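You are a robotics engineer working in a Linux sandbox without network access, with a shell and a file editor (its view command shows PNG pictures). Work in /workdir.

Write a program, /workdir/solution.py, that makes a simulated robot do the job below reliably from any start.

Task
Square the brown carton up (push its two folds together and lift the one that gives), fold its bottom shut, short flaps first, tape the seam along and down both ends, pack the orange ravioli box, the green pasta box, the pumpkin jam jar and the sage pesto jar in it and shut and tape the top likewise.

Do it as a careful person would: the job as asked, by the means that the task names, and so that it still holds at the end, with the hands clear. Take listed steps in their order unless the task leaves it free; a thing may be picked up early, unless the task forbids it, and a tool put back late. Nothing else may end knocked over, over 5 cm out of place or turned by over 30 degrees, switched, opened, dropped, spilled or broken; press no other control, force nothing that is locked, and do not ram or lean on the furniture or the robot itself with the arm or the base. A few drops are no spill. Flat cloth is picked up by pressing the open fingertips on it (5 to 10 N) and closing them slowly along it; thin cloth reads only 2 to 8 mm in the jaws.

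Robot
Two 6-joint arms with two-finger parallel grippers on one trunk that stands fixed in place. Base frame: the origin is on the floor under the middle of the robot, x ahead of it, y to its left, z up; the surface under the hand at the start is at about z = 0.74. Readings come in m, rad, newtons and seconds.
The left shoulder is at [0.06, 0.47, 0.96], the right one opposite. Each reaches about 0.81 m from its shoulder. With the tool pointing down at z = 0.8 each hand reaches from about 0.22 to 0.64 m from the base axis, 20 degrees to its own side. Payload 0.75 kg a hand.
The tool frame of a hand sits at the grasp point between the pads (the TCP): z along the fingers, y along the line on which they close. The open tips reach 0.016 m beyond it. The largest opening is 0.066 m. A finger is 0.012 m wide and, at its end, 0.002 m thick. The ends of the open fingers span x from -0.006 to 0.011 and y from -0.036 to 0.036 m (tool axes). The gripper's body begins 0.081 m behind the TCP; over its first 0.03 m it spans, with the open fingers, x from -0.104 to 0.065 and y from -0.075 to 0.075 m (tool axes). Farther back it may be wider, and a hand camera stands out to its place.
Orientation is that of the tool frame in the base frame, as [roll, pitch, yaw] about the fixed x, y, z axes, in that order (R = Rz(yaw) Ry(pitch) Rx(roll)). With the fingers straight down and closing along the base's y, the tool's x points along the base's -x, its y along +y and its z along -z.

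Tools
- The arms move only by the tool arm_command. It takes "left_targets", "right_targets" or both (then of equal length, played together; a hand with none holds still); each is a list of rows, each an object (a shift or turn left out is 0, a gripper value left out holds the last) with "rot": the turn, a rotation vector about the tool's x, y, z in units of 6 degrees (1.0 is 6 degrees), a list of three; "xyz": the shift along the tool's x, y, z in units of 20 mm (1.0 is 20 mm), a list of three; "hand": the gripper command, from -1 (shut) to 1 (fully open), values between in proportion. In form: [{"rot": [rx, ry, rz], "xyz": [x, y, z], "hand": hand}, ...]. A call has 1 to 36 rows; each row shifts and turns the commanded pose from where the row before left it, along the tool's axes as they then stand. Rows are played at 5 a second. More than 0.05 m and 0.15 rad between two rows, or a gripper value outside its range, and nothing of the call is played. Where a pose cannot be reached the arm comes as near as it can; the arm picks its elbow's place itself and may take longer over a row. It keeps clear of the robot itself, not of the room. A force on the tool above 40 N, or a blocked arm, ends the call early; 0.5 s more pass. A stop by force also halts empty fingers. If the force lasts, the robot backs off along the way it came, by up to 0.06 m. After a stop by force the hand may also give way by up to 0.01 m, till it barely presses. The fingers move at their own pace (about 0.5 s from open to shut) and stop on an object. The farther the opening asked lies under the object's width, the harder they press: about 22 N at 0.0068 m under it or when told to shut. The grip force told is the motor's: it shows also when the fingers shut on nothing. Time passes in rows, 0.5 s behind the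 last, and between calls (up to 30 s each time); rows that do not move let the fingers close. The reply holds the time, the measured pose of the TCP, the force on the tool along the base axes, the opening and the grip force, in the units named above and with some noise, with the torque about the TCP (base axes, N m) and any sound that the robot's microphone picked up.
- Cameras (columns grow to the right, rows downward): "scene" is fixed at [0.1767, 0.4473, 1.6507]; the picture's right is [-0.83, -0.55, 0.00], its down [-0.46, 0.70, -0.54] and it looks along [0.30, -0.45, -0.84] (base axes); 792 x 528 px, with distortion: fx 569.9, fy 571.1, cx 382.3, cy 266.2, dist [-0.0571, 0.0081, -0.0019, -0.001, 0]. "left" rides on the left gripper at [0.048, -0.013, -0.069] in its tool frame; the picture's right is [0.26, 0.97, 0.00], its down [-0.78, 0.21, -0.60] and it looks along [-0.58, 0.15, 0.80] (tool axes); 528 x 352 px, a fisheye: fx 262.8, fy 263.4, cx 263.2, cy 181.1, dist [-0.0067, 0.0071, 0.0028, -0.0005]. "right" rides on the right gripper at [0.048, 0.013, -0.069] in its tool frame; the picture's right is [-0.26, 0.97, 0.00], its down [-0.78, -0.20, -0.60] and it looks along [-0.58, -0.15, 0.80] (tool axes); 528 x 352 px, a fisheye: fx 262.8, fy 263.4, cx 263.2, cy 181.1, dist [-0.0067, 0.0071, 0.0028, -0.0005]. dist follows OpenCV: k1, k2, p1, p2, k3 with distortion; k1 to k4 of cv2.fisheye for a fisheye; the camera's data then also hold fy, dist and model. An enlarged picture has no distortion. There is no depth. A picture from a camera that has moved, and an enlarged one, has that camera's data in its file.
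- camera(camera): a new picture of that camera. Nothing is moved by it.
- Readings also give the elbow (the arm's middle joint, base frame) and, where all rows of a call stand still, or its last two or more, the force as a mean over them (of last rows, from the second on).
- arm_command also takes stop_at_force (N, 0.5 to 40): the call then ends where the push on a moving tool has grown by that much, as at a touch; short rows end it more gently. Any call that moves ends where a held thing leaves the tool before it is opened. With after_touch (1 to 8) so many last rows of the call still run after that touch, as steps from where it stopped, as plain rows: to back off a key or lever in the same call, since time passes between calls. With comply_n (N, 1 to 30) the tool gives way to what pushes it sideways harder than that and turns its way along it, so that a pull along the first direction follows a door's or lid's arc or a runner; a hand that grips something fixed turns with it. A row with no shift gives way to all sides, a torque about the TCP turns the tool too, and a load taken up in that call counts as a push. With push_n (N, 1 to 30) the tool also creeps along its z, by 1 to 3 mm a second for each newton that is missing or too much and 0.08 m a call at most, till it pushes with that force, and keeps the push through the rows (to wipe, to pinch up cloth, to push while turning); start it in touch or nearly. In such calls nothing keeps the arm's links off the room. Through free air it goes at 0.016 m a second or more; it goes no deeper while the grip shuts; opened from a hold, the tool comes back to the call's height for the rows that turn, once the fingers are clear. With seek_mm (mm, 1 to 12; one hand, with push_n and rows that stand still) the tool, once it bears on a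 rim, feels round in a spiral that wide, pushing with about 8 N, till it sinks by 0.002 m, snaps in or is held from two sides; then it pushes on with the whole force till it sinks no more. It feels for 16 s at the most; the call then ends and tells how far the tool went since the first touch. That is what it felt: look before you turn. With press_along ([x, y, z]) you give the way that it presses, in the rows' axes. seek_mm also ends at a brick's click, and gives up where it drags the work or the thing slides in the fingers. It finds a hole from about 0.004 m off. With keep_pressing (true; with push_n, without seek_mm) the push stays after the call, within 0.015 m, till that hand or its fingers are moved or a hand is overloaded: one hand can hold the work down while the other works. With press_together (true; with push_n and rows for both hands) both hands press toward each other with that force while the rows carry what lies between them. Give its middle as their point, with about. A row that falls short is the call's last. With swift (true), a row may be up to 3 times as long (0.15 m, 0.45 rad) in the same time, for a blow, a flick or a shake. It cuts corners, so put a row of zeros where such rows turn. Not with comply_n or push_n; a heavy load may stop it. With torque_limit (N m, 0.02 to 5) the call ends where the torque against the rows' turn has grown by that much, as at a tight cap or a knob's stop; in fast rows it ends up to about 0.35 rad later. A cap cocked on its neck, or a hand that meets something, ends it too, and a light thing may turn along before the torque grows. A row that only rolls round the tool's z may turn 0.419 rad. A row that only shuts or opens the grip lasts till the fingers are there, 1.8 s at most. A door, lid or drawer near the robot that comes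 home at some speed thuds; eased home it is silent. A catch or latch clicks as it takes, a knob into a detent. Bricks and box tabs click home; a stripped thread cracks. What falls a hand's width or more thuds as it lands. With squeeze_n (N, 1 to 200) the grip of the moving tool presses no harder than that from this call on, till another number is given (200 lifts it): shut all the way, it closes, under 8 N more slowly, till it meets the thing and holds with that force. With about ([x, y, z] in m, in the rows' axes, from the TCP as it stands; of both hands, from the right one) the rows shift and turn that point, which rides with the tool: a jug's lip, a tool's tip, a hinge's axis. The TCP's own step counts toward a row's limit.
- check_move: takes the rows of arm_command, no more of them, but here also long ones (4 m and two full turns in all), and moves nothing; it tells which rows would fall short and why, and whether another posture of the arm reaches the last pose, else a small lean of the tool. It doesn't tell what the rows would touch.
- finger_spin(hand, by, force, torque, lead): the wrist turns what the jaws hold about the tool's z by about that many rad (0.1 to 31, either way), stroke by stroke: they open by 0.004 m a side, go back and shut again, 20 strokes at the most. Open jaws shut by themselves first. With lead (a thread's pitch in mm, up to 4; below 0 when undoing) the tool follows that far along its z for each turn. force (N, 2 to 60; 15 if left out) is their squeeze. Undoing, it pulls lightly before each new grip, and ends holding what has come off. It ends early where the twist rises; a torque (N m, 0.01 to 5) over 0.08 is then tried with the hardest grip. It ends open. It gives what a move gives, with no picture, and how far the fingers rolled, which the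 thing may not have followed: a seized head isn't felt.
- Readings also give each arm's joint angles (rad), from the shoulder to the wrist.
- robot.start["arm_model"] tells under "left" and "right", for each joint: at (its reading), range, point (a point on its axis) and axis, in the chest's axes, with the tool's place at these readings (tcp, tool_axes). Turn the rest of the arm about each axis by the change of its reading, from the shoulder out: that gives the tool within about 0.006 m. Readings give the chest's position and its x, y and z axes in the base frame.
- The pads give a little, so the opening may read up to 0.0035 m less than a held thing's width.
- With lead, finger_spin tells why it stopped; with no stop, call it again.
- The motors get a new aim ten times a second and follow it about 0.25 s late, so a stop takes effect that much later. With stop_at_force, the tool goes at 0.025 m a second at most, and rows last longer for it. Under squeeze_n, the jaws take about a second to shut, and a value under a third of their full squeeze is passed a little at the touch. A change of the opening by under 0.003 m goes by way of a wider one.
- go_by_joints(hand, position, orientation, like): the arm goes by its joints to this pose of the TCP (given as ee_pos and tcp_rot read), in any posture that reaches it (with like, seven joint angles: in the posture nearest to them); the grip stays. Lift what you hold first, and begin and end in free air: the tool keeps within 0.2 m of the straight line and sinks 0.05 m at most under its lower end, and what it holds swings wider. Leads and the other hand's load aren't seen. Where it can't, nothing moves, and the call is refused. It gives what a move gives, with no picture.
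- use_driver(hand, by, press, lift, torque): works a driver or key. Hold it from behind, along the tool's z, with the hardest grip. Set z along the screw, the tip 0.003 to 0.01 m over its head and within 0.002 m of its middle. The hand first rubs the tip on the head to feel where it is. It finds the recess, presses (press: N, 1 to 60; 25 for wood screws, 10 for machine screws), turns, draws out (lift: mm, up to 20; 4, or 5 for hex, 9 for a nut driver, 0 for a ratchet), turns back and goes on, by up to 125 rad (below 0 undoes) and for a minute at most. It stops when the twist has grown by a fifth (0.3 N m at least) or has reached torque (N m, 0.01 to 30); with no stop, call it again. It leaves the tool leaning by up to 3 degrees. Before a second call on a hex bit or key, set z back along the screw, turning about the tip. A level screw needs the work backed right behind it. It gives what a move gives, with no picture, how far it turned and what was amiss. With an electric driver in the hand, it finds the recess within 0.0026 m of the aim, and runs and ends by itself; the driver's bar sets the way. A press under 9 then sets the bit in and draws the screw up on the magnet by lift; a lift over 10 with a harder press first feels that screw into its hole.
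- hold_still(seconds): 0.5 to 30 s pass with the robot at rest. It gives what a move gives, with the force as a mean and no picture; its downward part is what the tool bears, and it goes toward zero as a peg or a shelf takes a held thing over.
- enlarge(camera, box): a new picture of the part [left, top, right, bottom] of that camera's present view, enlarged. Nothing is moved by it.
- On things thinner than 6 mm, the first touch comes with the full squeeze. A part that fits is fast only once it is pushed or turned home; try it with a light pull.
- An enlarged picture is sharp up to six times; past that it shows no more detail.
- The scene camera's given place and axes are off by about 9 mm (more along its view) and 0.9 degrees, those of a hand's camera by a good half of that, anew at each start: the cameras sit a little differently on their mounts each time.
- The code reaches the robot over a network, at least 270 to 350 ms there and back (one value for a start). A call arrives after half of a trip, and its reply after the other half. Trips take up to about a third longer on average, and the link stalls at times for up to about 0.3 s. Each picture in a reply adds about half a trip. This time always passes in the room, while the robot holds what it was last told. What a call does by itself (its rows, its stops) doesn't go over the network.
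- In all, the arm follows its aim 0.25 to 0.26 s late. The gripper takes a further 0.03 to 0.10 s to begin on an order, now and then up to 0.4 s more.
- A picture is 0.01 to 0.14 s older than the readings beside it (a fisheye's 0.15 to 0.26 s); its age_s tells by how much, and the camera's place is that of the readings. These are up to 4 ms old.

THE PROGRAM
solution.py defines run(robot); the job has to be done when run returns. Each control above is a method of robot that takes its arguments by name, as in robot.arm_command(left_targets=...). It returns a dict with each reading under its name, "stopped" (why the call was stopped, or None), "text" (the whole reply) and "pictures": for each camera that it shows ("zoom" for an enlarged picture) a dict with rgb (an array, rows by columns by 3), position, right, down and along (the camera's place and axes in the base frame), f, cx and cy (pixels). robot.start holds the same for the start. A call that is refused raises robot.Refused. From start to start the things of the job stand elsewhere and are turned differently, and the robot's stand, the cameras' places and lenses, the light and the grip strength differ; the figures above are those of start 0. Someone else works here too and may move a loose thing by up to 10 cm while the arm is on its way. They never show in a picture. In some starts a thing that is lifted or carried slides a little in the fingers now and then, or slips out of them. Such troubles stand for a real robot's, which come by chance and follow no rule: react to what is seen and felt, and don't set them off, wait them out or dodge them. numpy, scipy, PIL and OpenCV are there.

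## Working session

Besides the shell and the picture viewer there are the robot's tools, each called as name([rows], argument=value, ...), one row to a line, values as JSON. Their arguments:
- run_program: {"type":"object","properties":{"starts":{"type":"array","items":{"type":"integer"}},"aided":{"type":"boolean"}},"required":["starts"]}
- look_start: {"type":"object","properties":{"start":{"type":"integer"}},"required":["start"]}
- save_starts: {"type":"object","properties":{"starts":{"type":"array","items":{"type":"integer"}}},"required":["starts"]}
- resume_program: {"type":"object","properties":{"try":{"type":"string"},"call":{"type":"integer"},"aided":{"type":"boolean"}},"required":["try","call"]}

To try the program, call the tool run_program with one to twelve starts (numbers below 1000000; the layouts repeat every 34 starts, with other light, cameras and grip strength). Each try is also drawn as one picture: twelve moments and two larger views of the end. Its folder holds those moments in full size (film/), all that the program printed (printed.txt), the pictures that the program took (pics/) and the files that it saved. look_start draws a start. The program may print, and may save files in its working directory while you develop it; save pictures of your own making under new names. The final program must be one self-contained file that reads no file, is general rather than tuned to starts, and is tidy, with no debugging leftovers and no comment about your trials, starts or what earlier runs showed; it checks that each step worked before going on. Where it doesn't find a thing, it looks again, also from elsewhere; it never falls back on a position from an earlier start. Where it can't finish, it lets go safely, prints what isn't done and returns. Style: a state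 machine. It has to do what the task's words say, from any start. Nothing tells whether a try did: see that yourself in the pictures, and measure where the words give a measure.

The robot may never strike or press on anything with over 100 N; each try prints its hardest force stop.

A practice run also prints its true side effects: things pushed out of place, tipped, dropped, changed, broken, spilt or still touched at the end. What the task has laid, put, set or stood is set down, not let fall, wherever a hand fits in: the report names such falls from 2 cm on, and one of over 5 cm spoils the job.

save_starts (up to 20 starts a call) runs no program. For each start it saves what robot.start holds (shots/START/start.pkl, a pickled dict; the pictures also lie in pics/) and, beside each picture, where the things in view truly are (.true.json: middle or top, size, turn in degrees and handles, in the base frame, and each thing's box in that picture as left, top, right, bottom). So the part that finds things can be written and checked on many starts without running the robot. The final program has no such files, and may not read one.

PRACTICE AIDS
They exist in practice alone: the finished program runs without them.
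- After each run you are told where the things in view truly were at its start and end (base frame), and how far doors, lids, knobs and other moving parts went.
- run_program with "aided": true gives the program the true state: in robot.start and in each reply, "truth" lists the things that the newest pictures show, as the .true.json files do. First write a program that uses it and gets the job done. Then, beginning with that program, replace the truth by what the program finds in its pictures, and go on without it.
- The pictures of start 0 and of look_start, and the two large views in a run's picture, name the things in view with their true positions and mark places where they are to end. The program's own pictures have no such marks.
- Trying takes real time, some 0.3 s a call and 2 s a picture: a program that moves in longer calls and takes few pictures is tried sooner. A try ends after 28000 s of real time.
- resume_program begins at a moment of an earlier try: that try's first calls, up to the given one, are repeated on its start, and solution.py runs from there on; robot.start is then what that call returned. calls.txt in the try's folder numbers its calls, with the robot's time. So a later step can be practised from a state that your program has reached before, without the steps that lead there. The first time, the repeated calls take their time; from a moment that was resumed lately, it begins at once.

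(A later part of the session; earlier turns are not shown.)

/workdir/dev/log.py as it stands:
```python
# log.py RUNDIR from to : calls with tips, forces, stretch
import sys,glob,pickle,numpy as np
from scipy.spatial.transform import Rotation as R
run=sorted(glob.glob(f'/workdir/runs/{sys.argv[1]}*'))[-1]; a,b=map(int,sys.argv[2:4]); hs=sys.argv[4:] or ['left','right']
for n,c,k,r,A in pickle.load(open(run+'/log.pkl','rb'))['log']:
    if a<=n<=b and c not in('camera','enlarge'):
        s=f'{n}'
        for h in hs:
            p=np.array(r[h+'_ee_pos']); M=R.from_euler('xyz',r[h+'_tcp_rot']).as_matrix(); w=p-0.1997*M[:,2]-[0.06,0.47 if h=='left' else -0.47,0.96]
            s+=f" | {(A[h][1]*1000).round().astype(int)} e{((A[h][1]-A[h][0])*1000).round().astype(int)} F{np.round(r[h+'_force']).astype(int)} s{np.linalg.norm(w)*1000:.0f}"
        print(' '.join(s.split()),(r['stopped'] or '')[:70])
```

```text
truly, at the start (base frame, m): brown carton middle [0.323, -0.17, 0.742], turned -104.0 degrees; orange ravioli box middle [0.345, 0.051, 0.768], turned 154.0 degrees; brown carton inside top [0.279, -0.159, 0.818], turned -104.0 degrees; green pasta box middle [0.387, 0.136, 0.768], turned 154.0 degrees; pumpkin jam jar middle [0.476, 0.21, 0.772], turned 154.0 degrees; sage pesto jar middle [0.39, 0.252, 0.772], turned 154.0 degrees; gift board middle [0.391, 0.145, 0.744], turned 154.0 degrees; brown carton left top flap middle [0.413, -0.157, 0.748], turned to 0.0 degrees (shut 90.0, open 0.0); brown carton front top flap middle [0.409, -0.192, 0.742], turned to 0.0 degrees (shut 90.0, open 0.0); brown carton left wall middle [0.331, -0.136, 0.748], turned to 2.0 degrees (shut 90.0, open 0.0); brown carton back top flap middle [0.373, -0.337, 0.751], turned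 to 0.0 degrees (shut 90.0, open 0.0); brown carton back wall middle [0.286, -0.316, 0.751], turned to 178.0 degrees (shut 90.0, open 0.0); brown carton left bottom flap middle [0.249, -0.116, 0.748], turned to 0.0 degrees (shut 90.0, open 0.0); brown carton front bottom flap middle [0.236, -0.149, 0.742], turned to 0.0 degrees (shut 90.0, open 0.0); brown carton right top flap middle [0.36, -0.37, 0.744], turned to -0.0 degrees (shut 90.0, open 0.0); brown carton right wall middle [0.278, -0.35, 0.744], turned to 2.0 degrees (shut 90.0, open 0.0)
truly, at the end (base frame, m): brown carton middle [0.298, -0.241, 0.866], turned -71.0 degrees; orange ravioli box middle [0.347, 0.083, 0.768], turned 155.0 degrees; brown carton inside top [0.37, -0.216, 0.911], turned -71.0 degrees; green pasta box middle [0.387, 0.136, 0.768], turned 154.0 degrees; pumpkin jam jar middle [0.476, 0.21, 0.772], turned 154.0 degrees; sage pesto jar middle [0.39, 0.252, 0.772], turned 154.0 degrees; brown carton front bottom flap middle [0.298, -0.241, 0.955], turned to 0.1 degrees (shut 90.0, open 0.0); brown carton left bottom flap middle [0.335, -0.115, 0.951], turned to 0.0 degrees (shut 90.0, open 0.0); brown carton right bottom flap middle [0.408, -0.327, 0.951], turned to 0.0 degrees (shut 90.0, open 0.0); brown carton back bottom flap middle [0.445, -0.201, 0.955], turned to 1.0 degrees (shut 90.0, open 0.0); brown carton left wall middle [0.335, -0.115, 0.866], turned to 86.0 degrees (shut 90.0, open 0.0); brown carton right wall middle [0.408, -0.327, 0.866], turned to 86.0 degrees (shut 90.0, open 0.0); brown carton back wall middle [0.446, -0.201, 0.866], turned to 94.0 degrees (shut 90.0, open 0.0); brown carton left top flap middle [0.335, -0.115, 0.782], turned to 0.1 degrees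 (shut 90.0, open 0.0); brown carton front top flap middle [0.298, -0.241, 0.778], turned to 0.7 degrees (shut 90.0, open 0.0); brown carton right top flap middle [0.408, -0.327, 0.782], turned to 0.0 degrees (shut 90.0, open 0.0)
truly, parts that move: brown carton left top flap turns from 90 (shut) to 0 (open) degrees: 0 at the start, 0 to 0.1 on the way, 0.1 at the end; brown carton front top flap turns from 90 (shut) to 0 (open) degrees: 0 at the start, 0 to 0.7 on the way, 0.7 at the end; brown carton left wall turns from 90 (shut) to 0 (open) degrees: 2 at the start, 2 to 135 on the way, 86 at the end; brown carton back top flap turns from 90 (shut) to 0 (open) degrees: 0 at the start, 0 to 1.8 on the way, 1.4 at the end; brown carton back wall turns from 90 (shut) to 0 (open) degrees: 178 at the start, 45 to 178 on the way, 94 at the end; brown carton left bottom flap turns from 90 (shut) to 0 (open) degrees: 0 at the start, 0 to 0 on the way, 0 at the end; brown carton front bottom flap turns from 90 (shut) to 0 (open) degrees: 0 at the start, 0 to 0.2 on the way, 0.1 at the end; brown carton right top flap turns from 90 (shut) to 0 (open) degrees: -0 at the start, -0 to -0 on the way, 0 at the end

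start 46: the program ran to its end; ended at 234 s after 79 calls; force stops 0; side effects: none; picture: runs/062_start46/film.png
truly, at the start (base frame, m): brown carton middle [0.326, -0.1, 0.742], turned -82.0 degrees; orange ravioli box middle [0.292, 0.242, 0.768], turned 80.0 degrees; brown carton inside top [0.282, -0.106, 0.818], turned -82.0 degrees; green pasta box middle [0.386, 0.225, 0.768], turned 80.0 degrees; pumpkin jam jar middle [0.481, 0.16, 0.772], turned 80.0 degrees; sage pesto jar middle [0.498, 0.254, 0.772], turned 80.0 degrees; brown carton left wall middle [0.321, -0.065, 0.748], turned to 2.0 degrees (shut 90.0, open 0.0); brown carton left top flap middle [0.405, -0.053, 0.748], turned to 0.0 degrees (shut 90.0, open 0.0); brown carton front top flap middle [0.414, -0.088, 0.742], turned to 0.0 degrees (shut 90.0, open 0.0); brown carton left bottom flap middle [0.237, -0.077, 0.748], turned to 0.0 degrees (shut 90.0, open 0.0); brown carton front bottom flap middle [0.238, -0.113, 0.742], turned to 0.0 degrees (shut 90.0, open 0.0); brown carton back wall middle [0.347, -0.249, 0.751], turned to 178.0 degrees (shut 90.0, open 0.0); brown carton back top flap middle [0.435, -0.236, 0.751], turned to 0.0 degrees (shut 90.0, open 0.0); gift board middle [0.396, 0.224, 0.744], turned 80.0 degrees; brown carton back bottom flap middle [0.259, -0.261, 0.751], turned to 0.0 degrees (shut 90.0, open 0.0); brown carton right wall middle [0.352, -0.284, 0.744], turned to 2.0 degrees (shut 90.0, open 0.0)
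truly, at the end (base frame, m): brown carton middle [0.286, -0.146, 0.866], turned -77.0 degrees; orange ravioli box middle [0.292, 0.242, 0.768], turned 80.0 degrees; brown carton inside top [0.361, -0.129, 0.911], turned -77.0 degrees; green pasta box middle [0.386, 0.225, 0.768], turned 80.0 degrees; pumpkin jam jar middle [0.481, 0.16, 0.772], turned 80.0 degrees; sage pesto jar middle [0.498, 0.254, 0.772], turned 80.0 degrees; brown carton left bottom flap middle [0.337, -0.022, 0.951], turned to 0.0 degrees (shut 90.0, open 0.0); brown carton front bottom flap middle [0.285, -0.146, 0.955], turned to -0.7 degrees (shut 90.0, open 0.0); brown carton right bottom flap middle [0.385, -0.24, 0.951], turned to -0.0 degrees (shut 90.0, open 0.0); brown carton left wall middle [0.337, -0.022, 0.866], turned to 88.7 degrees (shut 90.0, open 0.0); brown carton back bottom flap middle [0.437, -0.115, 0.955], turned to -1.3 degrees (shut 90.0, open 0.0); brown carton back wall middle [0.436, -0.116, 0.866], turned to 91.3 degrees (shut 90.0, open 0.0); brown carton right wall middle [0.386, -0.24, 0.866], turned to 88.7 degrees (shut 90.0, open 0.0); brown carton left top flap middle [0.337, -0.022, 0.782], turned to 0.0 degrees (shut 90.0, open 0.0); brown carton front top flap middle [0.287, -0.146, 0.778], turned to 1.3 degrees (shut 90.0, open 0.0); brown carton back top flap middle [0.436, -0.116, 0.778], turned to 0.0 degrees (shut 90.0, open 0.0)
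truly, parts that move: brown carton left wall turns from 90 (shut) to 0 (open) degrees: 2 at the start, 2 to 135 on the way, 88.7 at the end; brown carton left top flap turns from 90 (shut) to 0 (open) degrees: 0 at the start, 0 to 0 on the way, 0 at the end; brown carton front top flap turns from 90 (shut) to 0 (open) degrees: 0 at the start, 0 to 1.3 on the way, 1.3 at the end; brown carton left bottom flap turns from 90 (shut) to 0 (open) degrees: 0 at the start, 0 to 0 on the way, 0 at the end; brown carton front bottom flap turns from 90 (shut) to 0 (open) degrees: 0 at the start, -0.7 to 0.7 on the way, -0.7 at the end; brown carton back wall turns from 90 (shut) to 0 (open) degrees: 178 at the start, 45 to 178 on the way, 91.3 at the end; brown carton back top flap turns from 90 (shut) to 0 (open) degrees: 0 at the start, 0 to 0 on the way, 0 at the end; brown carton back bottom flap turns from 90 (shut) to 0 (open) degrees: 0 at the start, -12.2 to 0 on the way, -1.3 at the end

start 47: the program ran to its end; ended at 218 s after 74 calls; force stops 0; side effects: none; picture: runs/062_start47/film.png
truly, at the start (base frame, m): brown carton middle [0.405, -0.052, 0.742], turned -82.0 degrees; orange ravioli box middle [0.515, 0.35, 0.768], turned -36.0 degrees; brown carton inside top [0.361, -0.059, 0.818], turned -82.0 degrees; green pasta box middle [0.46, 0.273, 0.768], turned -36.0 degrees; pumpkin jam jar middle [0.36, 0.215, 0.772], turned -36.0 degrees; sage pesto jar middle [0.438, 0.159, 0.772], turned -36.0 degrees; brown carton left bottom flap middle [0.316, -0.03, 0.748], turned to 0.0 degrees (shut 90.0, open 0.0); brown carton left wall middle [0.4, -0.018, 0.748], turned to 2.0 degrees (shut 90.0, open 0.0); brown carton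 front bottom flap middle [0.317, -0.065, 0.742], turned to 0.0 degrees (shut 90.0, open 0.0); brown carton left top flap middle [0.484, -0.005, 0.748], turned to 0.0 degrees (shut 90.0, open 0.0); gift board middle [0.454, 0.265, 0.744], turned -36.0 degrees; brown carton front top flap middle [0.493, -0.04, 0.742], turned to 0.0 degrees (shut 90.0, open 0.0); brown carton back bottom flap middle [0.339, -0.214, 0.751], turned to 0.0 degrees (shut 90.0, open 0.0); brown carton back wall middle [0.427, -0.201, 0.751], turned to 178.0 degrees (shut 90.0, open 0.0); brown carton right bottom flap middle [0.348, -0.248, 0.744], turned to -0.0 degrees (shut 90.0, open 0.0); brown carton right wall middle [0.432, -0.236, 0.744], turned to 2.0 degrees (shut 90.0, open 0.0)
truly, at the end (base frame, m): brown carton middle [0.278, -0.115, 0.866], turned -74.0 degrees; orange ravioli box middle [0.515, 0.35, 0.768], turned -36.0 degrees; brown carton inside top [0.352, -0.094, 0.911], turned -74.0 degrees; green pasta box middle [0.46, 0.273, 0.768], turned -36.0 degrees; pumpkin jam jar middle [0.36, 0.224, 0.772], turned -41.0 degrees; sage pesto jar middle [0.438, 0.159, 0.772], turned -36.0 degrees; brown carton left bottom flap middle [0.324, 0.001, 0.951], turned to -0.0 degrees (shut 90.0, open 0.0); brown carton front bottom flap middle [0.278, -0.115, 0.955], turned to 0.2 degrees (shut 90.0, open 0.0); brown carton left wall middle [0.324, 0.001, 0.866], turned to 79.7 degrees (shut 90.0, open 0.0); brown carton back bottom flap middle [0.431, -0.099, 0.955], turned to -0.8 degrees (shut 90.0, open 0.0); brown carton right bottom flap middle [0.385, -0.215, 0.951], turned to 0.0 degrees (shut 90.0, open 0.0); brown carton back wall middle [0.431, -0.099, 0.866], turned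 to 100.3 degrees (shut 90.0, open 0.0); brown carton right wall middle [0.385, -0.215, 0.866], turned to 79.7 degrees (shut 90.0, open 0.0); brown carton left top flap middle [0.324, 0.0, 0.782], turned to 0.0 degrees (shut 90.0, open 0.0); brown carton front top flap middle [0.279, -0.115, 0.778], turned to 1.3 degrees (shut 90.0, open 0.0); brown carton back top flap middle [0.431, -0.099, 0.778], turned to 0.0 degrees (shut 90.0, open 0.0)
truly, parts that move: brown carton left bottom flap turns from 90 (shut) to 0 (open) degrees: 0 at the start, 0 to 0 on the way, -0 at the end; brown carton left wall turns from 90 (shut) to 0 (open) degrees: 2 at the start, 2 to 135 on the way, 79.7 at the end; brown carton front bottom flap turns from 90 (shut) to 0 (open) degrees: 0 at the start, 0 to 0.2 on the way, 0.2 at the end; brown carton left top flap turns from 90 (shut) to 0 (open) degrees: 0 at the start, 0 to 0 on the way, 0 at the end; brown carton front top flap turns from 90 (shut) to 0 (open) degrees: 0 at the start, 0 to 1.3 on the way, 1.3 at the end; brown carton back bottom flap turns from 90 (shut) to 0 (open) degrees: 0 at the start, -9.5 to 0 on the way, -0.8 at the end; brown carton back wall turns from 90 (shut) to 0 (open) degrees: 178 at the start, 45 to 178 on the way, 100.3 at the end; brown carton right bottom flap turns from 90 (shut) to 0 (open) degrees: -0 at the start, -0 to -0 on the way, 0 at the end

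start 50: the program ran to its end; ended at 239 s after 82 calls; force stops 0; side effects: none; picture: runs/062_start50/film.png
truly, at the start (base frame, m): brown carton middle [0.485, -0.089, 0.742], turned -94.0 degrees; orange ravioli box middle [0.496, 0.313, 0.768], turned -3.0 degrees; brown carton inside top [0.441, -0.086, 0.818], turned -94.0 degrees; green pasta box middle [0.491, 0.218, 0.768], turned -3.0 degrees; pumpkin jam jar middle [0.438, 0.116, 0.772], turned -3.0 degrees; sage pesto jar middle [0.534, 0.111, 0.772], turned -3.0 degrees; brown carton front bottom flap middle [0.397, -0.083, 0.742], turned to 0.0 degrees (shut 90.0, open 0.0); brown carton left bottom flap middle [0.403, -0.049, 0.748], turned to 0.0 degrees (shut 90.0, open 0.0); brown carton back bottom flap middle [0.387, -0.233, 0.751], turned to 0.0 degrees (shut 90.0, open 0.0); gift board middle [0.491, 0.208, 0.744], turned -3.0 degrees; brown carton left wall middle [0.488, -0.054, 0.748], turned to 2.0 degrees (shut 90.0, open 0.0); brown carton right bottom flap middle [0.388, -0.268, 0.744], turned to -0.0 degrees (shut 90.0, open 0.0); brown carton back wall middle [0.475, -0.239, 0.751], turned to 178.0 degrees (shut 90.0, open 0.0); brown carton right wall middle [0.473, -0.274, 0.744], turned to 2.0 degrees (shut 90.0, open 0.0); brown carton left top flap middle [0.572, -0.06, 0.748], turned to 0.0 degrees (shut 90.0, open 0.0); brown carton front top flap middle [0.574, -0.095, 0.742], turned to 0.0 degrees (shut 90.0, open 0.0)
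truly, at the end (base frame, m): brown carton middle [0.322, -0.208, 0.866], turned -70.0 degrees; orange ravioli box middle [0.496, 0.313, 0.768], turned -3.0 degrees; brown carton inside top [0.395, -0.182, 0.911], turned -70.0 degrees; green pasta box middle [0.491, 0.218, 0.768], turned -3.0 degrees; pumpkin jam jar middle [0.426, 0.133, 0.772], turned -4.0 degrees; sage pesto jar middle [0.534, 0.111, 0.772], turned -3.0 degrees; brown carton left bottom flap middle [0.361, -0.095, 0.951], turned to -0.1 degrees (shut 90.0, open 0.0); brown carton front bottom flap middle [0.323, -0.208, 0.955], turned to 0.6 degrees (shut 90.0, open 0.0); brown carton right bottom flap middle [0.436, -0.305, 0.951], turned to 0.4 degrees (shut 90.0, open 0.0); brown carton left wall middle [0.361, -0.095, 0.866], turned to 75.3 degrees (shut 90.0, open 0.0); brown carton back bottom flap middle [0.474, -0.193, 0.955], turned to 1.2 degrees (shut 90.0, open 0.0); brown carton right wall middle [0.436, -0.306, 0.866], turned to 75.3 degrees (shut 90.0, open 0.0); brown carton left top flap middle [0.361, -0.094, 0.782], turned to -1.4 degrees (shut 90.0, open 0.0); brown carton back wall middle [0.475, -0.193, 0.866], turned to 104.7 degrees (shut 90.0, open 0.0); brown carton front top flap middle [0.323, -0.207, 0.778], turned to 0.8 degrees (shut 90.0, open 0.0); brown carton right top flap middle [0.436, -0.306, 0.782], turned to -0.0 degrees (shut 90.0, open 0.0)
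truly, parts that move: brown carton front bottom flap turns from 90 (shut) to 0 (open) degrees: 0 at the start, 0 to 0.8 on the way, 0.6 at the end; brown carton left bottom flap turns from 90 (shut) to 0 (open) degrees: 0 at the start, -0.2 to 0 on the way, -0.1 at the end; brown carton back bottom flap turns from 90 (shut) to 0 (open) degrees: 0 at the start, -10.7 to 2.4 on the way, 1.2 at the end; brown carton left wall turns from 90 (shut) to 0 (open) degrees: 2 at the start, 2 to 135 on the way, 75.3 at the end; brown carton right bottom flap turns from 90 (shut) to 0 (open) degrees: -0 at the start, -0 to 0.5 on the way, 0.4 at the end; brown carton back wall turns from 90 (shut) to 0 (open) degrees: 178 at the start, 45 to 178 on the way, 104.7 at the end; brown carton right wall turns from 90 (shut) to 0 (open) degrees: 2 at the start, 2 to 135 on the way, 75.3 at the end; brown carton left top flap turns from 90 (shut) to 0 (open) degrees: 0 at the start, -1.4 to 0 on the way, -1.4 at the end

start 51: the program ran to its end; ended at 651 s after 201 calls; force stops 0; side effects: none; picture: runs/062_start51/film.png
truly, at the start (base frame, m): brown carton middle [0.475, -0.108, 0.742], turned -87.0 degrees; orange ravioli box middle [0.672, 0.171, 0.768], turned -104.0 degrees; brown carton inside top [0.43, -0.11, 0.818], turned -87.0 degrees; green pasta box middle [0.58, 0.194, 0.768], turned -104.0 degrees; pumpkin jam jar middle [0.49, 0.267, 0.772], turned -104.0 degrees; sage pesto jar middle [0.467, 0.173, 0.772], turned -104.0 degrees; brown carton front bottom flap middle [0.386, -0.112, 0.742], turned to 0.0 degrees (shut 90.0, open 0.0); brown carton left bottom flap middle [0.389, -0.077, 0.748], turned to 0.0 degrees (shut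 90.0, open 0.0); brown carton back bottom flap middle [0.393, -0.262, 0.751], turned to 0.0 degrees (shut 90.0, open 0.0); brown carton left wall middle [0.473, -0.073, 0.748], turned to 2.0 degrees (shut 90.0, open 0.0); brown carton back wall middle [0.482, -0.258, 0.751], turned to 178.0 degrees (shut 90.0, open 0.0); brown carton right bottom flap middle [0.399, -0.297, 0.744], turned to -0.0 degrees (shut 90.0, open 0.0); brown carton left top flap middle [0.558, -0.069, 0.748], turned to 0.0 degrees (shut 90.0, open 0.0); brown carton front top flap middle [0.564, -0.104, 0.742], turned to 0.0 degrees (shut 90.0, open 0.0); brown carton back top flap middle [0.571, -0.254, 0.751], turned to 0.0 degrees (shut 90.0, open 0.0); brown carton right top flap middle [0.569, -0.289, 0.744], turned to -0.0 degrees (shut 90.0, open 0.0)
truly, at the end (base frame, m): brown carton middle [0.476, -0.038, 0.742], turned -81.0 degrees; orange ravioli box middle [0.672, 0.172, 0.768], turned -104.0 degrees; brown carton inside top [0.432, -0.045, 0.818], turned -81.0 degrees; green pasta box middle [0.58, 0.196, 0.768], turned -104.0 degrees; pumpkin jam jar middle [0.49, 0.267, 0.772], turned -104.0 degrees; sage pesto jar middle [0.466, 0.178, 0.772], turned -104.0 degrees; gift board middle [0.571, 0.198, 0.744], turned -104.0 degrees; brown carton left wall middle [0.471, -0.004, 0.748], turned to 2.0 degrees (shut 90.0, open 0.0); brown carton left top flap middle [0.555, 0.01, 0.748], turned to 0.0 degrees (shut 90.0, open 0.0); brown carton left bottom flap middle [0.387, -0.017, 0.748], turned to 0.0 degrees (shut 90.0, open 0.0); brown carton back wall middle [0.5, -0.186, 0.751], turned to 178.0 degrees (shut 90.0, open 0.0); brown carton right wall middle [0.506,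 -0.221, 0.744], turned to 2.0 degrees (shut 90.0, open 0.0); brown carton back top flap middle [0.588, -0.172, 0.751], turned to 0.0 degrees (shut 90.0, open 0.0); brown carton right bottom flap middle [0.422, -0.234, 0.744], turned to 0.0 degrees (shut 90.0, open 0.0); brown carton back bottom flap middle [0.412, -0.2, 0.751], turned to 0.0 degrees (shut 90.0, open 0.0); brown carton front top flap middle [0.564, -0.024, 0.742], turned to 0.2 degrees (shut 90.0, open 0.0)
truly, parts that move: brown carton front bottom flap turns from 90 (shut) to 0 (open) degrees: 0 at the start, 0 to 0.1 on the way, 0.1 at the end; brown carton left bottom flap turns from 90 (shut) to 0 (open) degrees: 0 at the start, 0 to 0 on the way, 0 at the end; brown carton back bottom flap turns from 90 (shut) to 0 (open) degrees: 0 at the start, 0 to 0 on the way, 0 at the end; brown carton left wall turns from 90 (shut) to 0 (open) degrees: 2 at the start, 2 to 2 on the way, 2 at the end; brown carton back wall turns from 90 (shut) to 0 (open) degrees: 178 at the start, 178 to 178 on the way, 178 at the end; brown carton right bottom flap turns from 90 (shut) to 0 (open) degrees: -0 at the start, -0 to -0 on the way, 0 at the end; brown carton left top flap turns from 90 (shut) to 0 (open) degrees: 0 at the start, 0 to 0 on the way, 0 at the end; brown carton front top flap turns from 90 (shut) to 0 (open) degrees: 0 at the start, 0 to 0.2 on the way, 0.2 at the end

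start 52: the program ran to its end; ended at 237 s after 80 calls; force stops 1, the hardest at 45 N; side effects: none; picture: runs/062_start52/film.png
truly, at the start (base frame, m): brown carton middle [0.459, -0.061, 0.742], turned -76.0 degrees; orange ravioli box middle [0.682, 0.263, 0.768], turned -75.0 degrees; brown carton inside top [0.416, -0.072, 0.818], turned -76.0 degrees; green pasta box middle [0.59, 0.239, 0.768], turned -75.0 degrees; pumpkin jam jar middle [0.476, 0.258, 0.772], turned -75.0 degrees; sage pesto jar middle [0.501, 0.165, 0.772], turned -75.0 degrees; brown carton left bottom flap middle [0.368, -0.048, 0.748], turned to 0.0 degrees (shut 90.0, open 0.0); brown carton front bottom flap middle [0.373, -0.083, 0.742], turned to 0.0 degrees (shut 90.0, open 0.0); brown carton left wall middle [0.451, -0.027, 0.748], turned to 2.0 degrees (shut 90.0, open 0.0); brown carton back bottom flap middle [0.409, -0.228, 0.751], turned to 0.0 degrees (shut 90.0, open 0.0); brown carton back wall middle [0.495, -0.207, 0.751], turned to 178.0 degrees (shut 90.0, open 0.0); brown carton left top flap middle [0.533, -0.007, 0.748], turned to 0.0 degrees (shut 90.0, open 0.0); brown carton front top flap middle [0.545, -0.04, 0.742], turned to 0.0 degrees (shut 90.0, open 0.0); gift board middle [0.58, 0.236, 0.744], turned -75.0 degrees; brown carton back top flap middle [0.581, -0.186, 0.751], turned to 0.0 degrees (shut 90.0, open 0.0)
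truly, at the end (base frame, m): brown carton middle [0.341, -0.208, 0.866], turned -70.0 degrees; orange ravioli box middle [0.682, 0.263, 0.768], turned -75.0 degrees; brown carton inside top [0.413, -0.182, 0.911], turned -70.0 degrees; green pasta box middle [0.59, 0.239, 0.768], turned -75.0 degrees; pumpkin jam jar middle [0.476, 0.258, 0.772], turned -75.0 degrees; sage pesto jar middle [0.5, 0.168, 0.772], turned -74.0 degrees; brown carton left bottom flap middle [0.38, -0.101, 0.951], turned to 0.0 degrees (shut 90.0, open 0.0); brown carton front bottom flap middle [0.341, -0.208, 0.955], turned to 0.2 degrees (shut 90.0, open 0.0); brown carton left wall middle [0.38, -0.101, 0.866], turned to 71.0 degrees (shut 90.0, open 0.0); brown carton right bottom flap middle [0.455, -0.312, 0.951], turned to -0.0 degrees (shut 90.0, open 0.0); brown carton back bottom flap middle [0.494, -0.205, 0.955], turned to 0.3 degrees (shut 90.0, open 0.0); brown carton right wall middle [0.455, -0.312, 0.866], turned to 71.0 degrees (shut 90.0, open 0.0); brown carton left top flap middle [0.38, -0.1, 0.782], turned to -1.3 degrees (shut 90.0, open 0.0); brown carton back wall middle [0.494, -0.205, 0.866], turned to 109.0 degrees (shut 90.0, open 0.0); brown carton front top flap middle [0.342, -0.208, 0.778], turned to 1.4 degrees (shut 90.0, open 0.0); brown carton right top flap middle [0.455, -0.312, 0.782], turned to -0.0 degrees (shut 90.0, open 0.0)
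truly, parts that move: brown carton left bottom flap turns from 90 (shut) to 0 (open) degrees: 0 at the start, 0 to 0 on the way, 0 at the end; brown carton front bottom flap turns from 90 (shut) to 0 (open) degrees: 0 at the start, 0 to 0.2 on the way, 0.2 at the end; brown carton left wall turns from 90 (shut) to 0 (open) degrees: 2 at the start, 2 to 135 on the way, 71 at the end; brown carton back bottom flap turns from 90 (shut) to 0 (open) degrees: 0 at the start, -8.4 to 7.3 on the way, 0.3 at the end; brown carton back wall turns from 90 (shut) to 0 (open) degrees: 178 at the start, 45 to 178 on the way, 109 at the end; brown carton left top flap turns from 90 (shut) to 0 (open) degrees: 0 at the start, -1.4 to 0.8 on the way, -1.3 at the end; brown carton front top flap turns from 90 (shut) to 0 (open) degrees: 0 at the start, 0 to 1.4 on the way, 1.4 at the end; brown carton back top flap turns from 90 (shut) to 0 (open) degrees: 0 at the start, 0 to 7.6 on the way, 0.4 at the end

start 53: the program ran to its end; ended at 400 s after 165 calls; force stops 4, the hardest at 40 N; side effects: none; picture: runs/062_start53/film.png
truly, at the start (base frame, m): brown carton middle [0.443, -0.213, 0.742], turned -115.0 degrees; orange ravioli box middle [0.523, 0.003, 0.768], turned -165.0 degrees; brown carton inside top [0.402, -0.194, 0.818], turned -115.0 degrees; green pasta box middle [0.499, 0.095, 0.768], turned -165.0 degrees; pumpkin jam jar middle [0.518, 0.209, 0.772], turned -165.0 degrees; sage pesto jar middle [0.425, 0.184, 0.772], turned -165.0 degrees; brown carton left bottom flap middle [0.38, -0.146, 0.748], turned to 0.0 degrees (shut 90.0, open 0.0); brown carton front bottom flap middle [0.362, -0.176, 0.742], turned to 0.0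 degrees (shut 90.0, open 0.0); brown carton left wall middle [0.457, -0.181, 0.748], turned to 2.0 degrees (shut 90.0, open 0.0); gift board middle [0.496, 0.105, 0.744], turned -165.0 degrees; brown carton back bottom flap middle [0.299, -0.312, 0.751], turned to 0.0 degrees (shut 90.0, open 0.0); brown carton back wall middle [0.379, -0.349, 0.751], turned to 178.0 degrees (shut 90.0, open 0.0); brown carton right bottom flap middle [0.287, -0.345, 0.744], turned to -0.0 degrees (shut 90.0, open 0.0); brown carton left top flap middle [0.534, -0.217, 0.748], turned to 0.0 degrees (shut 90.0, open 0.0); brown carton front top flap middle [0.523, -0.251, 0.742], turned to 0.0 degrees (shut 90.0, open 0.0); brown carton right wall middle [0.364, -0.381, 0.744], turned to 2.0 degrees (shut 90.0, open 0.0)
truly, at the end (base frame, m): brown carton middle [0.328, -0.242, 0.742], turned -91.0 degrees; orange ravioli box middle [0.522, 0.006, 0.768], turned -167.0 degrees; green pasta box middle [0.498, 0.095, 0.768], turned -165.0 degrees; sage pesto jar middle [0.425, 0.184, 0.772], turned -165.0 degrees; brown carton back wall middle [0.328, -0.252, 0.895], turned to 93.8 degrees (shut 90.0, open 0.0); brown carton back bottom flap middle [0.239, -0.251, 0.891], turned to 5.5 degrees (shut 90.0, open 0.0); brown carton right bottom flap middle [0.242, -0.358, 0.818], turned to 0.1 degrees (shut 90.0, open 0.0); brown carton right wall middle [0.327, -0.359, 0.818], turned to 86.2 degrees (shut 90.0, open 0.0); brown carton back top flap middle [0.417, -0.253, 0.895], turned to 0.3 degrees (shut 90.0, open 0.0); brown carton right top flap middle [0.412, -0.36, 0.818], turned to -0.3 degrees (shut 90.0, open 0.0); red tape gun middle [0.412, -0.601, 0.769], turned 12.0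 degrees; brown carton front bottom flap middle [0.239, -0.241, 0.742], turned to 0.9 degrees (shut 90.0, open 0.0); brown carton left bottom flap middle [0.244, -0.134, 0.819], turned to 0.4 degrees (shut 90.0, open 0.0); brown carton left wall middle [0.329, -0.135, 0.819], turned to 86.2 degrees (shut 90.0, open 0.0); brown carton front top flap middle [0.417, -0.243, 0.742], turned to 0.7 degrees (shut 90.0, open 0.0); brown carton left top flap middle [0.414, -0.137, 0.819], turned to 1.2 degrees (shut 90.0, open 0.0)
truly, parts that move: brown carton left bottom flap turns from 90 (shut) to 0 (open) degrees: 0 at the start, -3.9 to 0.4 on the way, 0.4 at the end; brown carton front bottom flap turns from 90 (shut) to 0 (open) degrees: 0 at the start, 0 to 1.2 on the way, 0.9 at the end; brown carton left wall turns from 90 (shut) to 0 (open) degrees: 2 at the start, 2 to 133.3 on the way, 86.2 at the end; brown carton back bottom flap turns from 90 (shut) to 0 (open) degrees: 0 at the start, -15.1 to 25.2 on the way, 5.5 at the end; brown carton back wall turns from 90 (shut) to 0 (open) degrees: 178 at the start, 46.7 to 178 on the way, 93.8 at the end; brown carton right bottom flap turns from 90 (shut) to 0 (open) degrees: -0 at the start, -0 to 0.1 on the way, 0.1 at the end; brown carton left top flap turns from 90 (shut) to 0 (open) degrees: 0 at the start, 0 to 2.4 on the way, 1.2 at the end; brown carton front top flap turns from 90 (shut) to 0 (open) degrees: 0 at the start, 0 to 10.6 on the way, 0.7 at the end

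start 54: the program ran to its end; ended at 605 s after 171 calls; force stops 0; side effects: none; picture: runs/062_start54/film.png
truly, at the start (base frame, m): brown carton middle [0.392, -0.141, 0.742], turned -73.0 degrees; orange ravioli box middle [0.578, 0.11, 0.768], turned -111.0 degrees; brown carton inside top [0.349, -0.154, 0.818], turned -73.0 degrees; green pasta box middle [0.489, 0.143, 0.768], turned -111.0 degrees; pumpkin jam jar middle [0.408, 0.225, 0.772], turned -111.0 degrees; sage pesto jar middle [0.374, 0.135, 0.772], turned -111.0 degrees; brown carton left bottom flap middle [0.3, -0.133, 0.748], turned to 0.0 degrees (shut 90.0, open 0.0); brown carton left wall middle [0.381, -0.108, 0.748], turned to 2.0 degrees (shut 90.0, open 0.0); brown carton front bottom flap middle [0.307, -0.167, 0.742], turned to 0.0 degrees (shut 90.0, open 0.0); gift board middle [0.48, 0.147, 0.744], turned -111.0 degrees; brown carton left top flap middle [0.463, -0.083, 0.748], turned to 0.0 degrees (shut 90.0, open 0.0); brown carton front top flap middle [0.477, -0.115, 0.742], turned to 0.0 degrees (shut 90.0, open 0.0); brown carton back bottom flap middle [0.351, -0.311, 0.751], turned to 0.0 degrees (shut 90.0, open 0.0); brown carton back wall middle [0.436, -0.285, 0.751], turned to 178.0 degrees (shut 90.0, open 0.0); brown carton back top flap middle [0.521, -0.259, 0.751], turned to 0.0 degrees (shut 90.0, open 0.0)
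truly, at the end (base frame, m): brown carton middle [0.361, -0.111, 0.742], turned -78.0 degrees; orange ravioli box middle [0.578, 0.11, 0.768], turned -111.0 degrees; brown carton inside top [0.318, -0.12, 0.818], turned -78.0 degrees; green pasta box middle [0.489, 0.143, 0.768], turned -111.0 degrees; pumpkin jam jar middle [0.408, 0.225, 0.772], turned -111.0 degrees; sage pesto jar middle [0.374, 0.135, 0.772], turned -111.0 degrees; brown carton left wall middle [0.339, -0.005, 0.819], turned to 87.8 degrees (shut 90.0, open 0.0); brown carton left bottom flap middle [0.256, -0.022, 0.819], turned to 0.1 degrees (shut 90.0, open 0.0); brown carton left top flap middle [0.422, 0.013, 0.819], turned to 0.2 degrees (shut 90.0, open 0.0); brown carton right wall middle [0.385, -0.224, 0.819], turned to 87.8 degrees (shut 90.0, open 0.0); brown carton right top flap middle [0.468, -0.206, 0.818], turned to -0.0 degrees (shut 90.0, open 0.0); brown carton right bottom flap middle [0.302, -0.241, 0.818], turned to 0.0 degrees (shut 90.0, open 0.0); brown carton back wall middle [0.363, -0.117, 0.895], turned to 92.2 degrees (shut 90.0, open 0.0); brown carton back bottom flap middle [0.276, -0.135, 0.895], turned to 0.3 degrees (shut 90.0, open 0.0); brown carton back top flap middle [0.449, -0.098, 0.895], turned to 0.2 degrees (shut 90.0, open 0.0); gift board middle [0.48, 0.147, 0.744], turned -111.0 degrees
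truly, parts that move: brown carton left bottom flap turns from 90 (shut) to 0 (open) degrees: 0 at the start, 0 to 0.1 on the way, 0.1 at the end; brown carton left wall turns from 90 (shut) to 0 (open) degrees: 2 at the start, 2 to 135 on the way, 87.8 at the end; brown carton front bottom flap turns from 90 (shut) to 0 (open) degrees: 0 at the start, 0 to 0.4 on the way, 0.3 at the end; brown carton left top flap turns from 90 (shut) to 0 (open) degrees: 0 at the start, 0 to 0.3 on the way, 0.2 at the end; brown carton front top flap turns from 90 (shut) to 0 (open) degrees: 0 at the start, 0 to 0.2 on the way, 0.2 at the end; brown carton back bottom flap turns from 90 (shut) to 0 (open) degrees: 0 at the start, 0 to 0.3 on the way, 0.3 at the end; brown carton back wall turns from 90 (shut) to 0 (open) degrees: 178 at the start, 45 to 178 on the way, 92.2 at the end; brown carton back top flap turns from 90 (shut) to 0 (open) degrees: 0 at the start, 0 to 0.2 on the way, 0.2 at the end

start 55: the program ran to its end; ended at 427 s after 133 calls; force stops 0; side effects: none; picture: runs/062_start55/film.png
truly, at the start (base frame, m): brown carton middle [0.375, -0.138, 0.742], turned -84.0 degrees; orange ravioli box middle [0.41, 0.086, 0.768], turned 166.0 degrees; brown carton inside top [0.331, -0.143, 0.818], turned -84.0 degrees; green pasta box middle [0.434, 0.178, 0.768], turned 166.0 degrees; pumpkin jam jar middle [0.507, 0.267, 0.772], turned 166.0 degrees; sage pesto jar middle [0.414, 0.291, 0.772], turned 166.0 degrees; brown carton left bottom flap middle [0.287, -0.113, 0.748], turned to 0.0 degrees (shut 90.0, open 0.0); brown carton left wall middle [0.371, -0.103, 0.748], turned to 2.0 degrees (shut 90.0, open 0.0); brown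 carton front bottom flap middle [0.287, -0.148, 0.742], turned to 0.0 degrees (shut 90.0, open 0.0); gift board middle [0.437, 0.187, 0.744], turned 166.0 degrees; brown carton left top flap middle [0.456, -0.094, 0.748], turned to 0.0 degrees (shut 90.0, open 0.0); brown carton front top flap middle [0.463, -0.129, 0.742], turned to 0.0 degrees (shut 90.0, open 0.0); brown carton back bottom flap middle [0.303, -0.297, 0.751], turned to 0.0 degrees (shut 90.0, open 0.0); brown carton back wall middle [0.392, -0.287, 0.751], turned to 178.0 degrees (shut 90.0, open 0.0); brown carton back top flap middle [0.48, -0.278, 0.751], turned to 0.0 degrees (shut 90.0, open 0.0); red tape gun middle [0.421, -0.463, 0.769], turned 14.0 degrees
truly, at the end (base frame, m): brown carton middle [0.31, -0.045, 0.742], turned -87.0 degrees; orange ravioli box middle [0.418, 0.118, 0.768], turned 169.0 degrees; brown carton inside top [0.266, -0.047, 0.818], turned -87.0 degrees; green pasta box middle [0.437, 0.211, 0.768], turned 169.0 degrees; pumpkin jam jar middle [0.505, 0.305, 0.772], turned 169.0 degrees; sage pesto jar middle [0.411, 0.324, 0.772], turned 169.0 degrees; brown carton left wall middle [0.308, -0.008, 0.76], turned to 10.8 degrees (shut 90.0, open 0.0); brown carton left bottom flap middle [0.224, -0.012, 0.76], turned to -0.1 degrees (shut 90.0, open 0.0); brown carton left top flap middle [0.393, -0.004, 0.76], turned to -1.0 degrees (shut 90.0, open 0.0); brown carton front bottom flap middle [0.221, -0.049, 0.742], turned to 0.3 degrees (shut 90.0, open 0.0); brown carton front top flap middle [0.399, -0.041, 0.742], turned to 0.4 degrees (shut 90.0, open 0.0); brown carton back wall middle [0.317, -0.192, 0.774], turned to 169.2 degrees (shut 90.0, open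 0.0); brown carton right wall middle [0.319, -0.229, 0.756], turned to 10.8 degrees (shut 90.0, open 0.0); brown carton back bottom flap middle [0.228, -0.196, 0.774], turned to -1.0 degrees (shut 90.0, open 0.0); brown carton right bottom flap middle [0.234, -0.233, 0.756], turned to -0.0 degrees (shut 90.0, open 0.0); brown carton back top flap middle [0.406, -0.188, 0.774], turned to 0.0 degrees (shut 90.0, open 0.0)
truly, parts that move: brown carton left bottom flap turns from 90 (shut) to 0 (open) degrees: 0 at the start, -0.1 to 0 on the way, -0.1 at the end; brown carton left wall turns from 90 (shut) to 0 (open) degrees: 2 at the start, 2 to 61.3 on the way, 10.8 at the end; brown carton front bottom flap turns from 90 (shut) to 0 (open) degrees: 0 at the start, 0 to 0.5 on the way, 0.3 at the end; brown carton left top flap turns from 90 (shut) to 0 (open) degrees: 0 at the start, -1.7 to 0 on the way, -1 at the end; brown carton front top flap turns from 90 (shut) to 0 (open) degrees: 0 at the start, 0 to 0.5 on the way, 0.4 at the end; brown carton back bottom flap turns from 90 (shut) to 0 (open) degrees: 0 at the start, -1.2 to 0 on the way, -1 at the end; brown carton back wall turns from 90 (shut) to 0 (open) degrees: 178 at the start, 118.7 to 178 on the way, 169.2 at the end; brown carton back top flap turns from 90 (shut) to 0 (open) degrees: 0 at the start, 0 to 0 on the way, 0 at the end
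```

```bash
cd /workdir; for s in 38 40 41 44 46 47 50 51 52 53 54 55; do echo -n "$s:"; tr -s ' ' < runs/062_start$s/out.txt | sed 's/\[ /[/g; s/ e \[.*//' | awk '/planted/{p=$3" "$4} /span/{printf " |P%s",p} /given|more/{printf " g%s",$3} /deep/{printf " D"} /carton L/{c=($4~/^\[/ && $5~/\]/)?$7:$8; if(d)printf " c%s",c; d=0} /deep/{d=1} /swung/{printf " sw%s",$3}'; echo; done; python3 dev/log.py 062_start41 $(grep -m1 planted runs/062_start41/out.txt | tr -d '[]' | awk '{print $1+1,$1+9}')
```

```text
38: |P5 376 g6 g10 g16 D c77 sw2
40: |P4 382 g7 g11 g16 D c19 |P4 379 g20 g25 D c11
41: |P4 376 g3 g3 g16 D c12 |P5 374 g16 g20 g25 D c14 |P6 377 g20 g24 D
44: |P5 384 g16 g20 g24 D c12 |P5 383 g16 g20 g24 D c87 sw3
46: |P3 376 g13 g17 g22 D c91 sw2
47: |P5 373 g21 g25 D c77 sw2
50: |P4 374 g22 g27 D c69 sw3
51: |P6 367 |P8 369 g45 D c3 |P9 367 g45 D c3 |P9 371 g42 D
52: |P3 379 g22 D c70 sw3
53: |P4 376 g2 g11 g19 D c68 sw11 sw9 sw8
54: |P5 373 g40 D c4 |P3 371 g25 D c15 |P2 369 |P4 374 g25 D
55: |P4 380 g5 g5 g17 D c17 |P5 371 |P5 382 g17 g19 g23 D
47 | [463 60 752] e[1 0 2] F[4 2 2] s525 | [ 396 -307 748] e[1 6 1] F[-5 -7 1] s335 
48 | [464 62 751] e[2 3 1] F[3 6 3] s525 | [ 394 -304 748] e[-1 9 2] F[ -8 -12 -1] s335 
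49 | [470 68 751] e[8 9 1] F[ 0 13 4] s525 | [ 399 -282 846] e[ 0 11 4] F[-4 -9 -4] s353 
50 | [470 68 751] e[8 9 1] F[ 1 13 5] s525 | [ 401 -280 852] e[ 2 11 5] F[ -5 -14 -3] s354 
51 | [468 67 752] e[6 8 2] F[0 9 3] s525 | [ 399 -267 856] e[ 0 24 9] F[-1 -6 -1] s357 
52 | [469 60 760] e[ 1 -7 9] F[-5 3 -2] s528 | [ 408 -278 823] e[0 5 3] F[-8 -3 2] s362 
53 | [462 40 837] e[-2 -5 -2] F[ 4 -2 -4] s520 | [ 422 -221 868] e[4 1 4] F[-8 -5 0] s415 
54 | [455 3 893] e[-3 -3 -3] F[-1 1 -4] s535 | [ 424 -210 874] e[ 4 -1 5] F[-9 -6 -1] s424 
55 | [446 -52 941] e[-3 -3 3] F[-10 9 1] s557 | [ 422 -197 875] e[-1 0 1] F[10 5 -2] s392 
```

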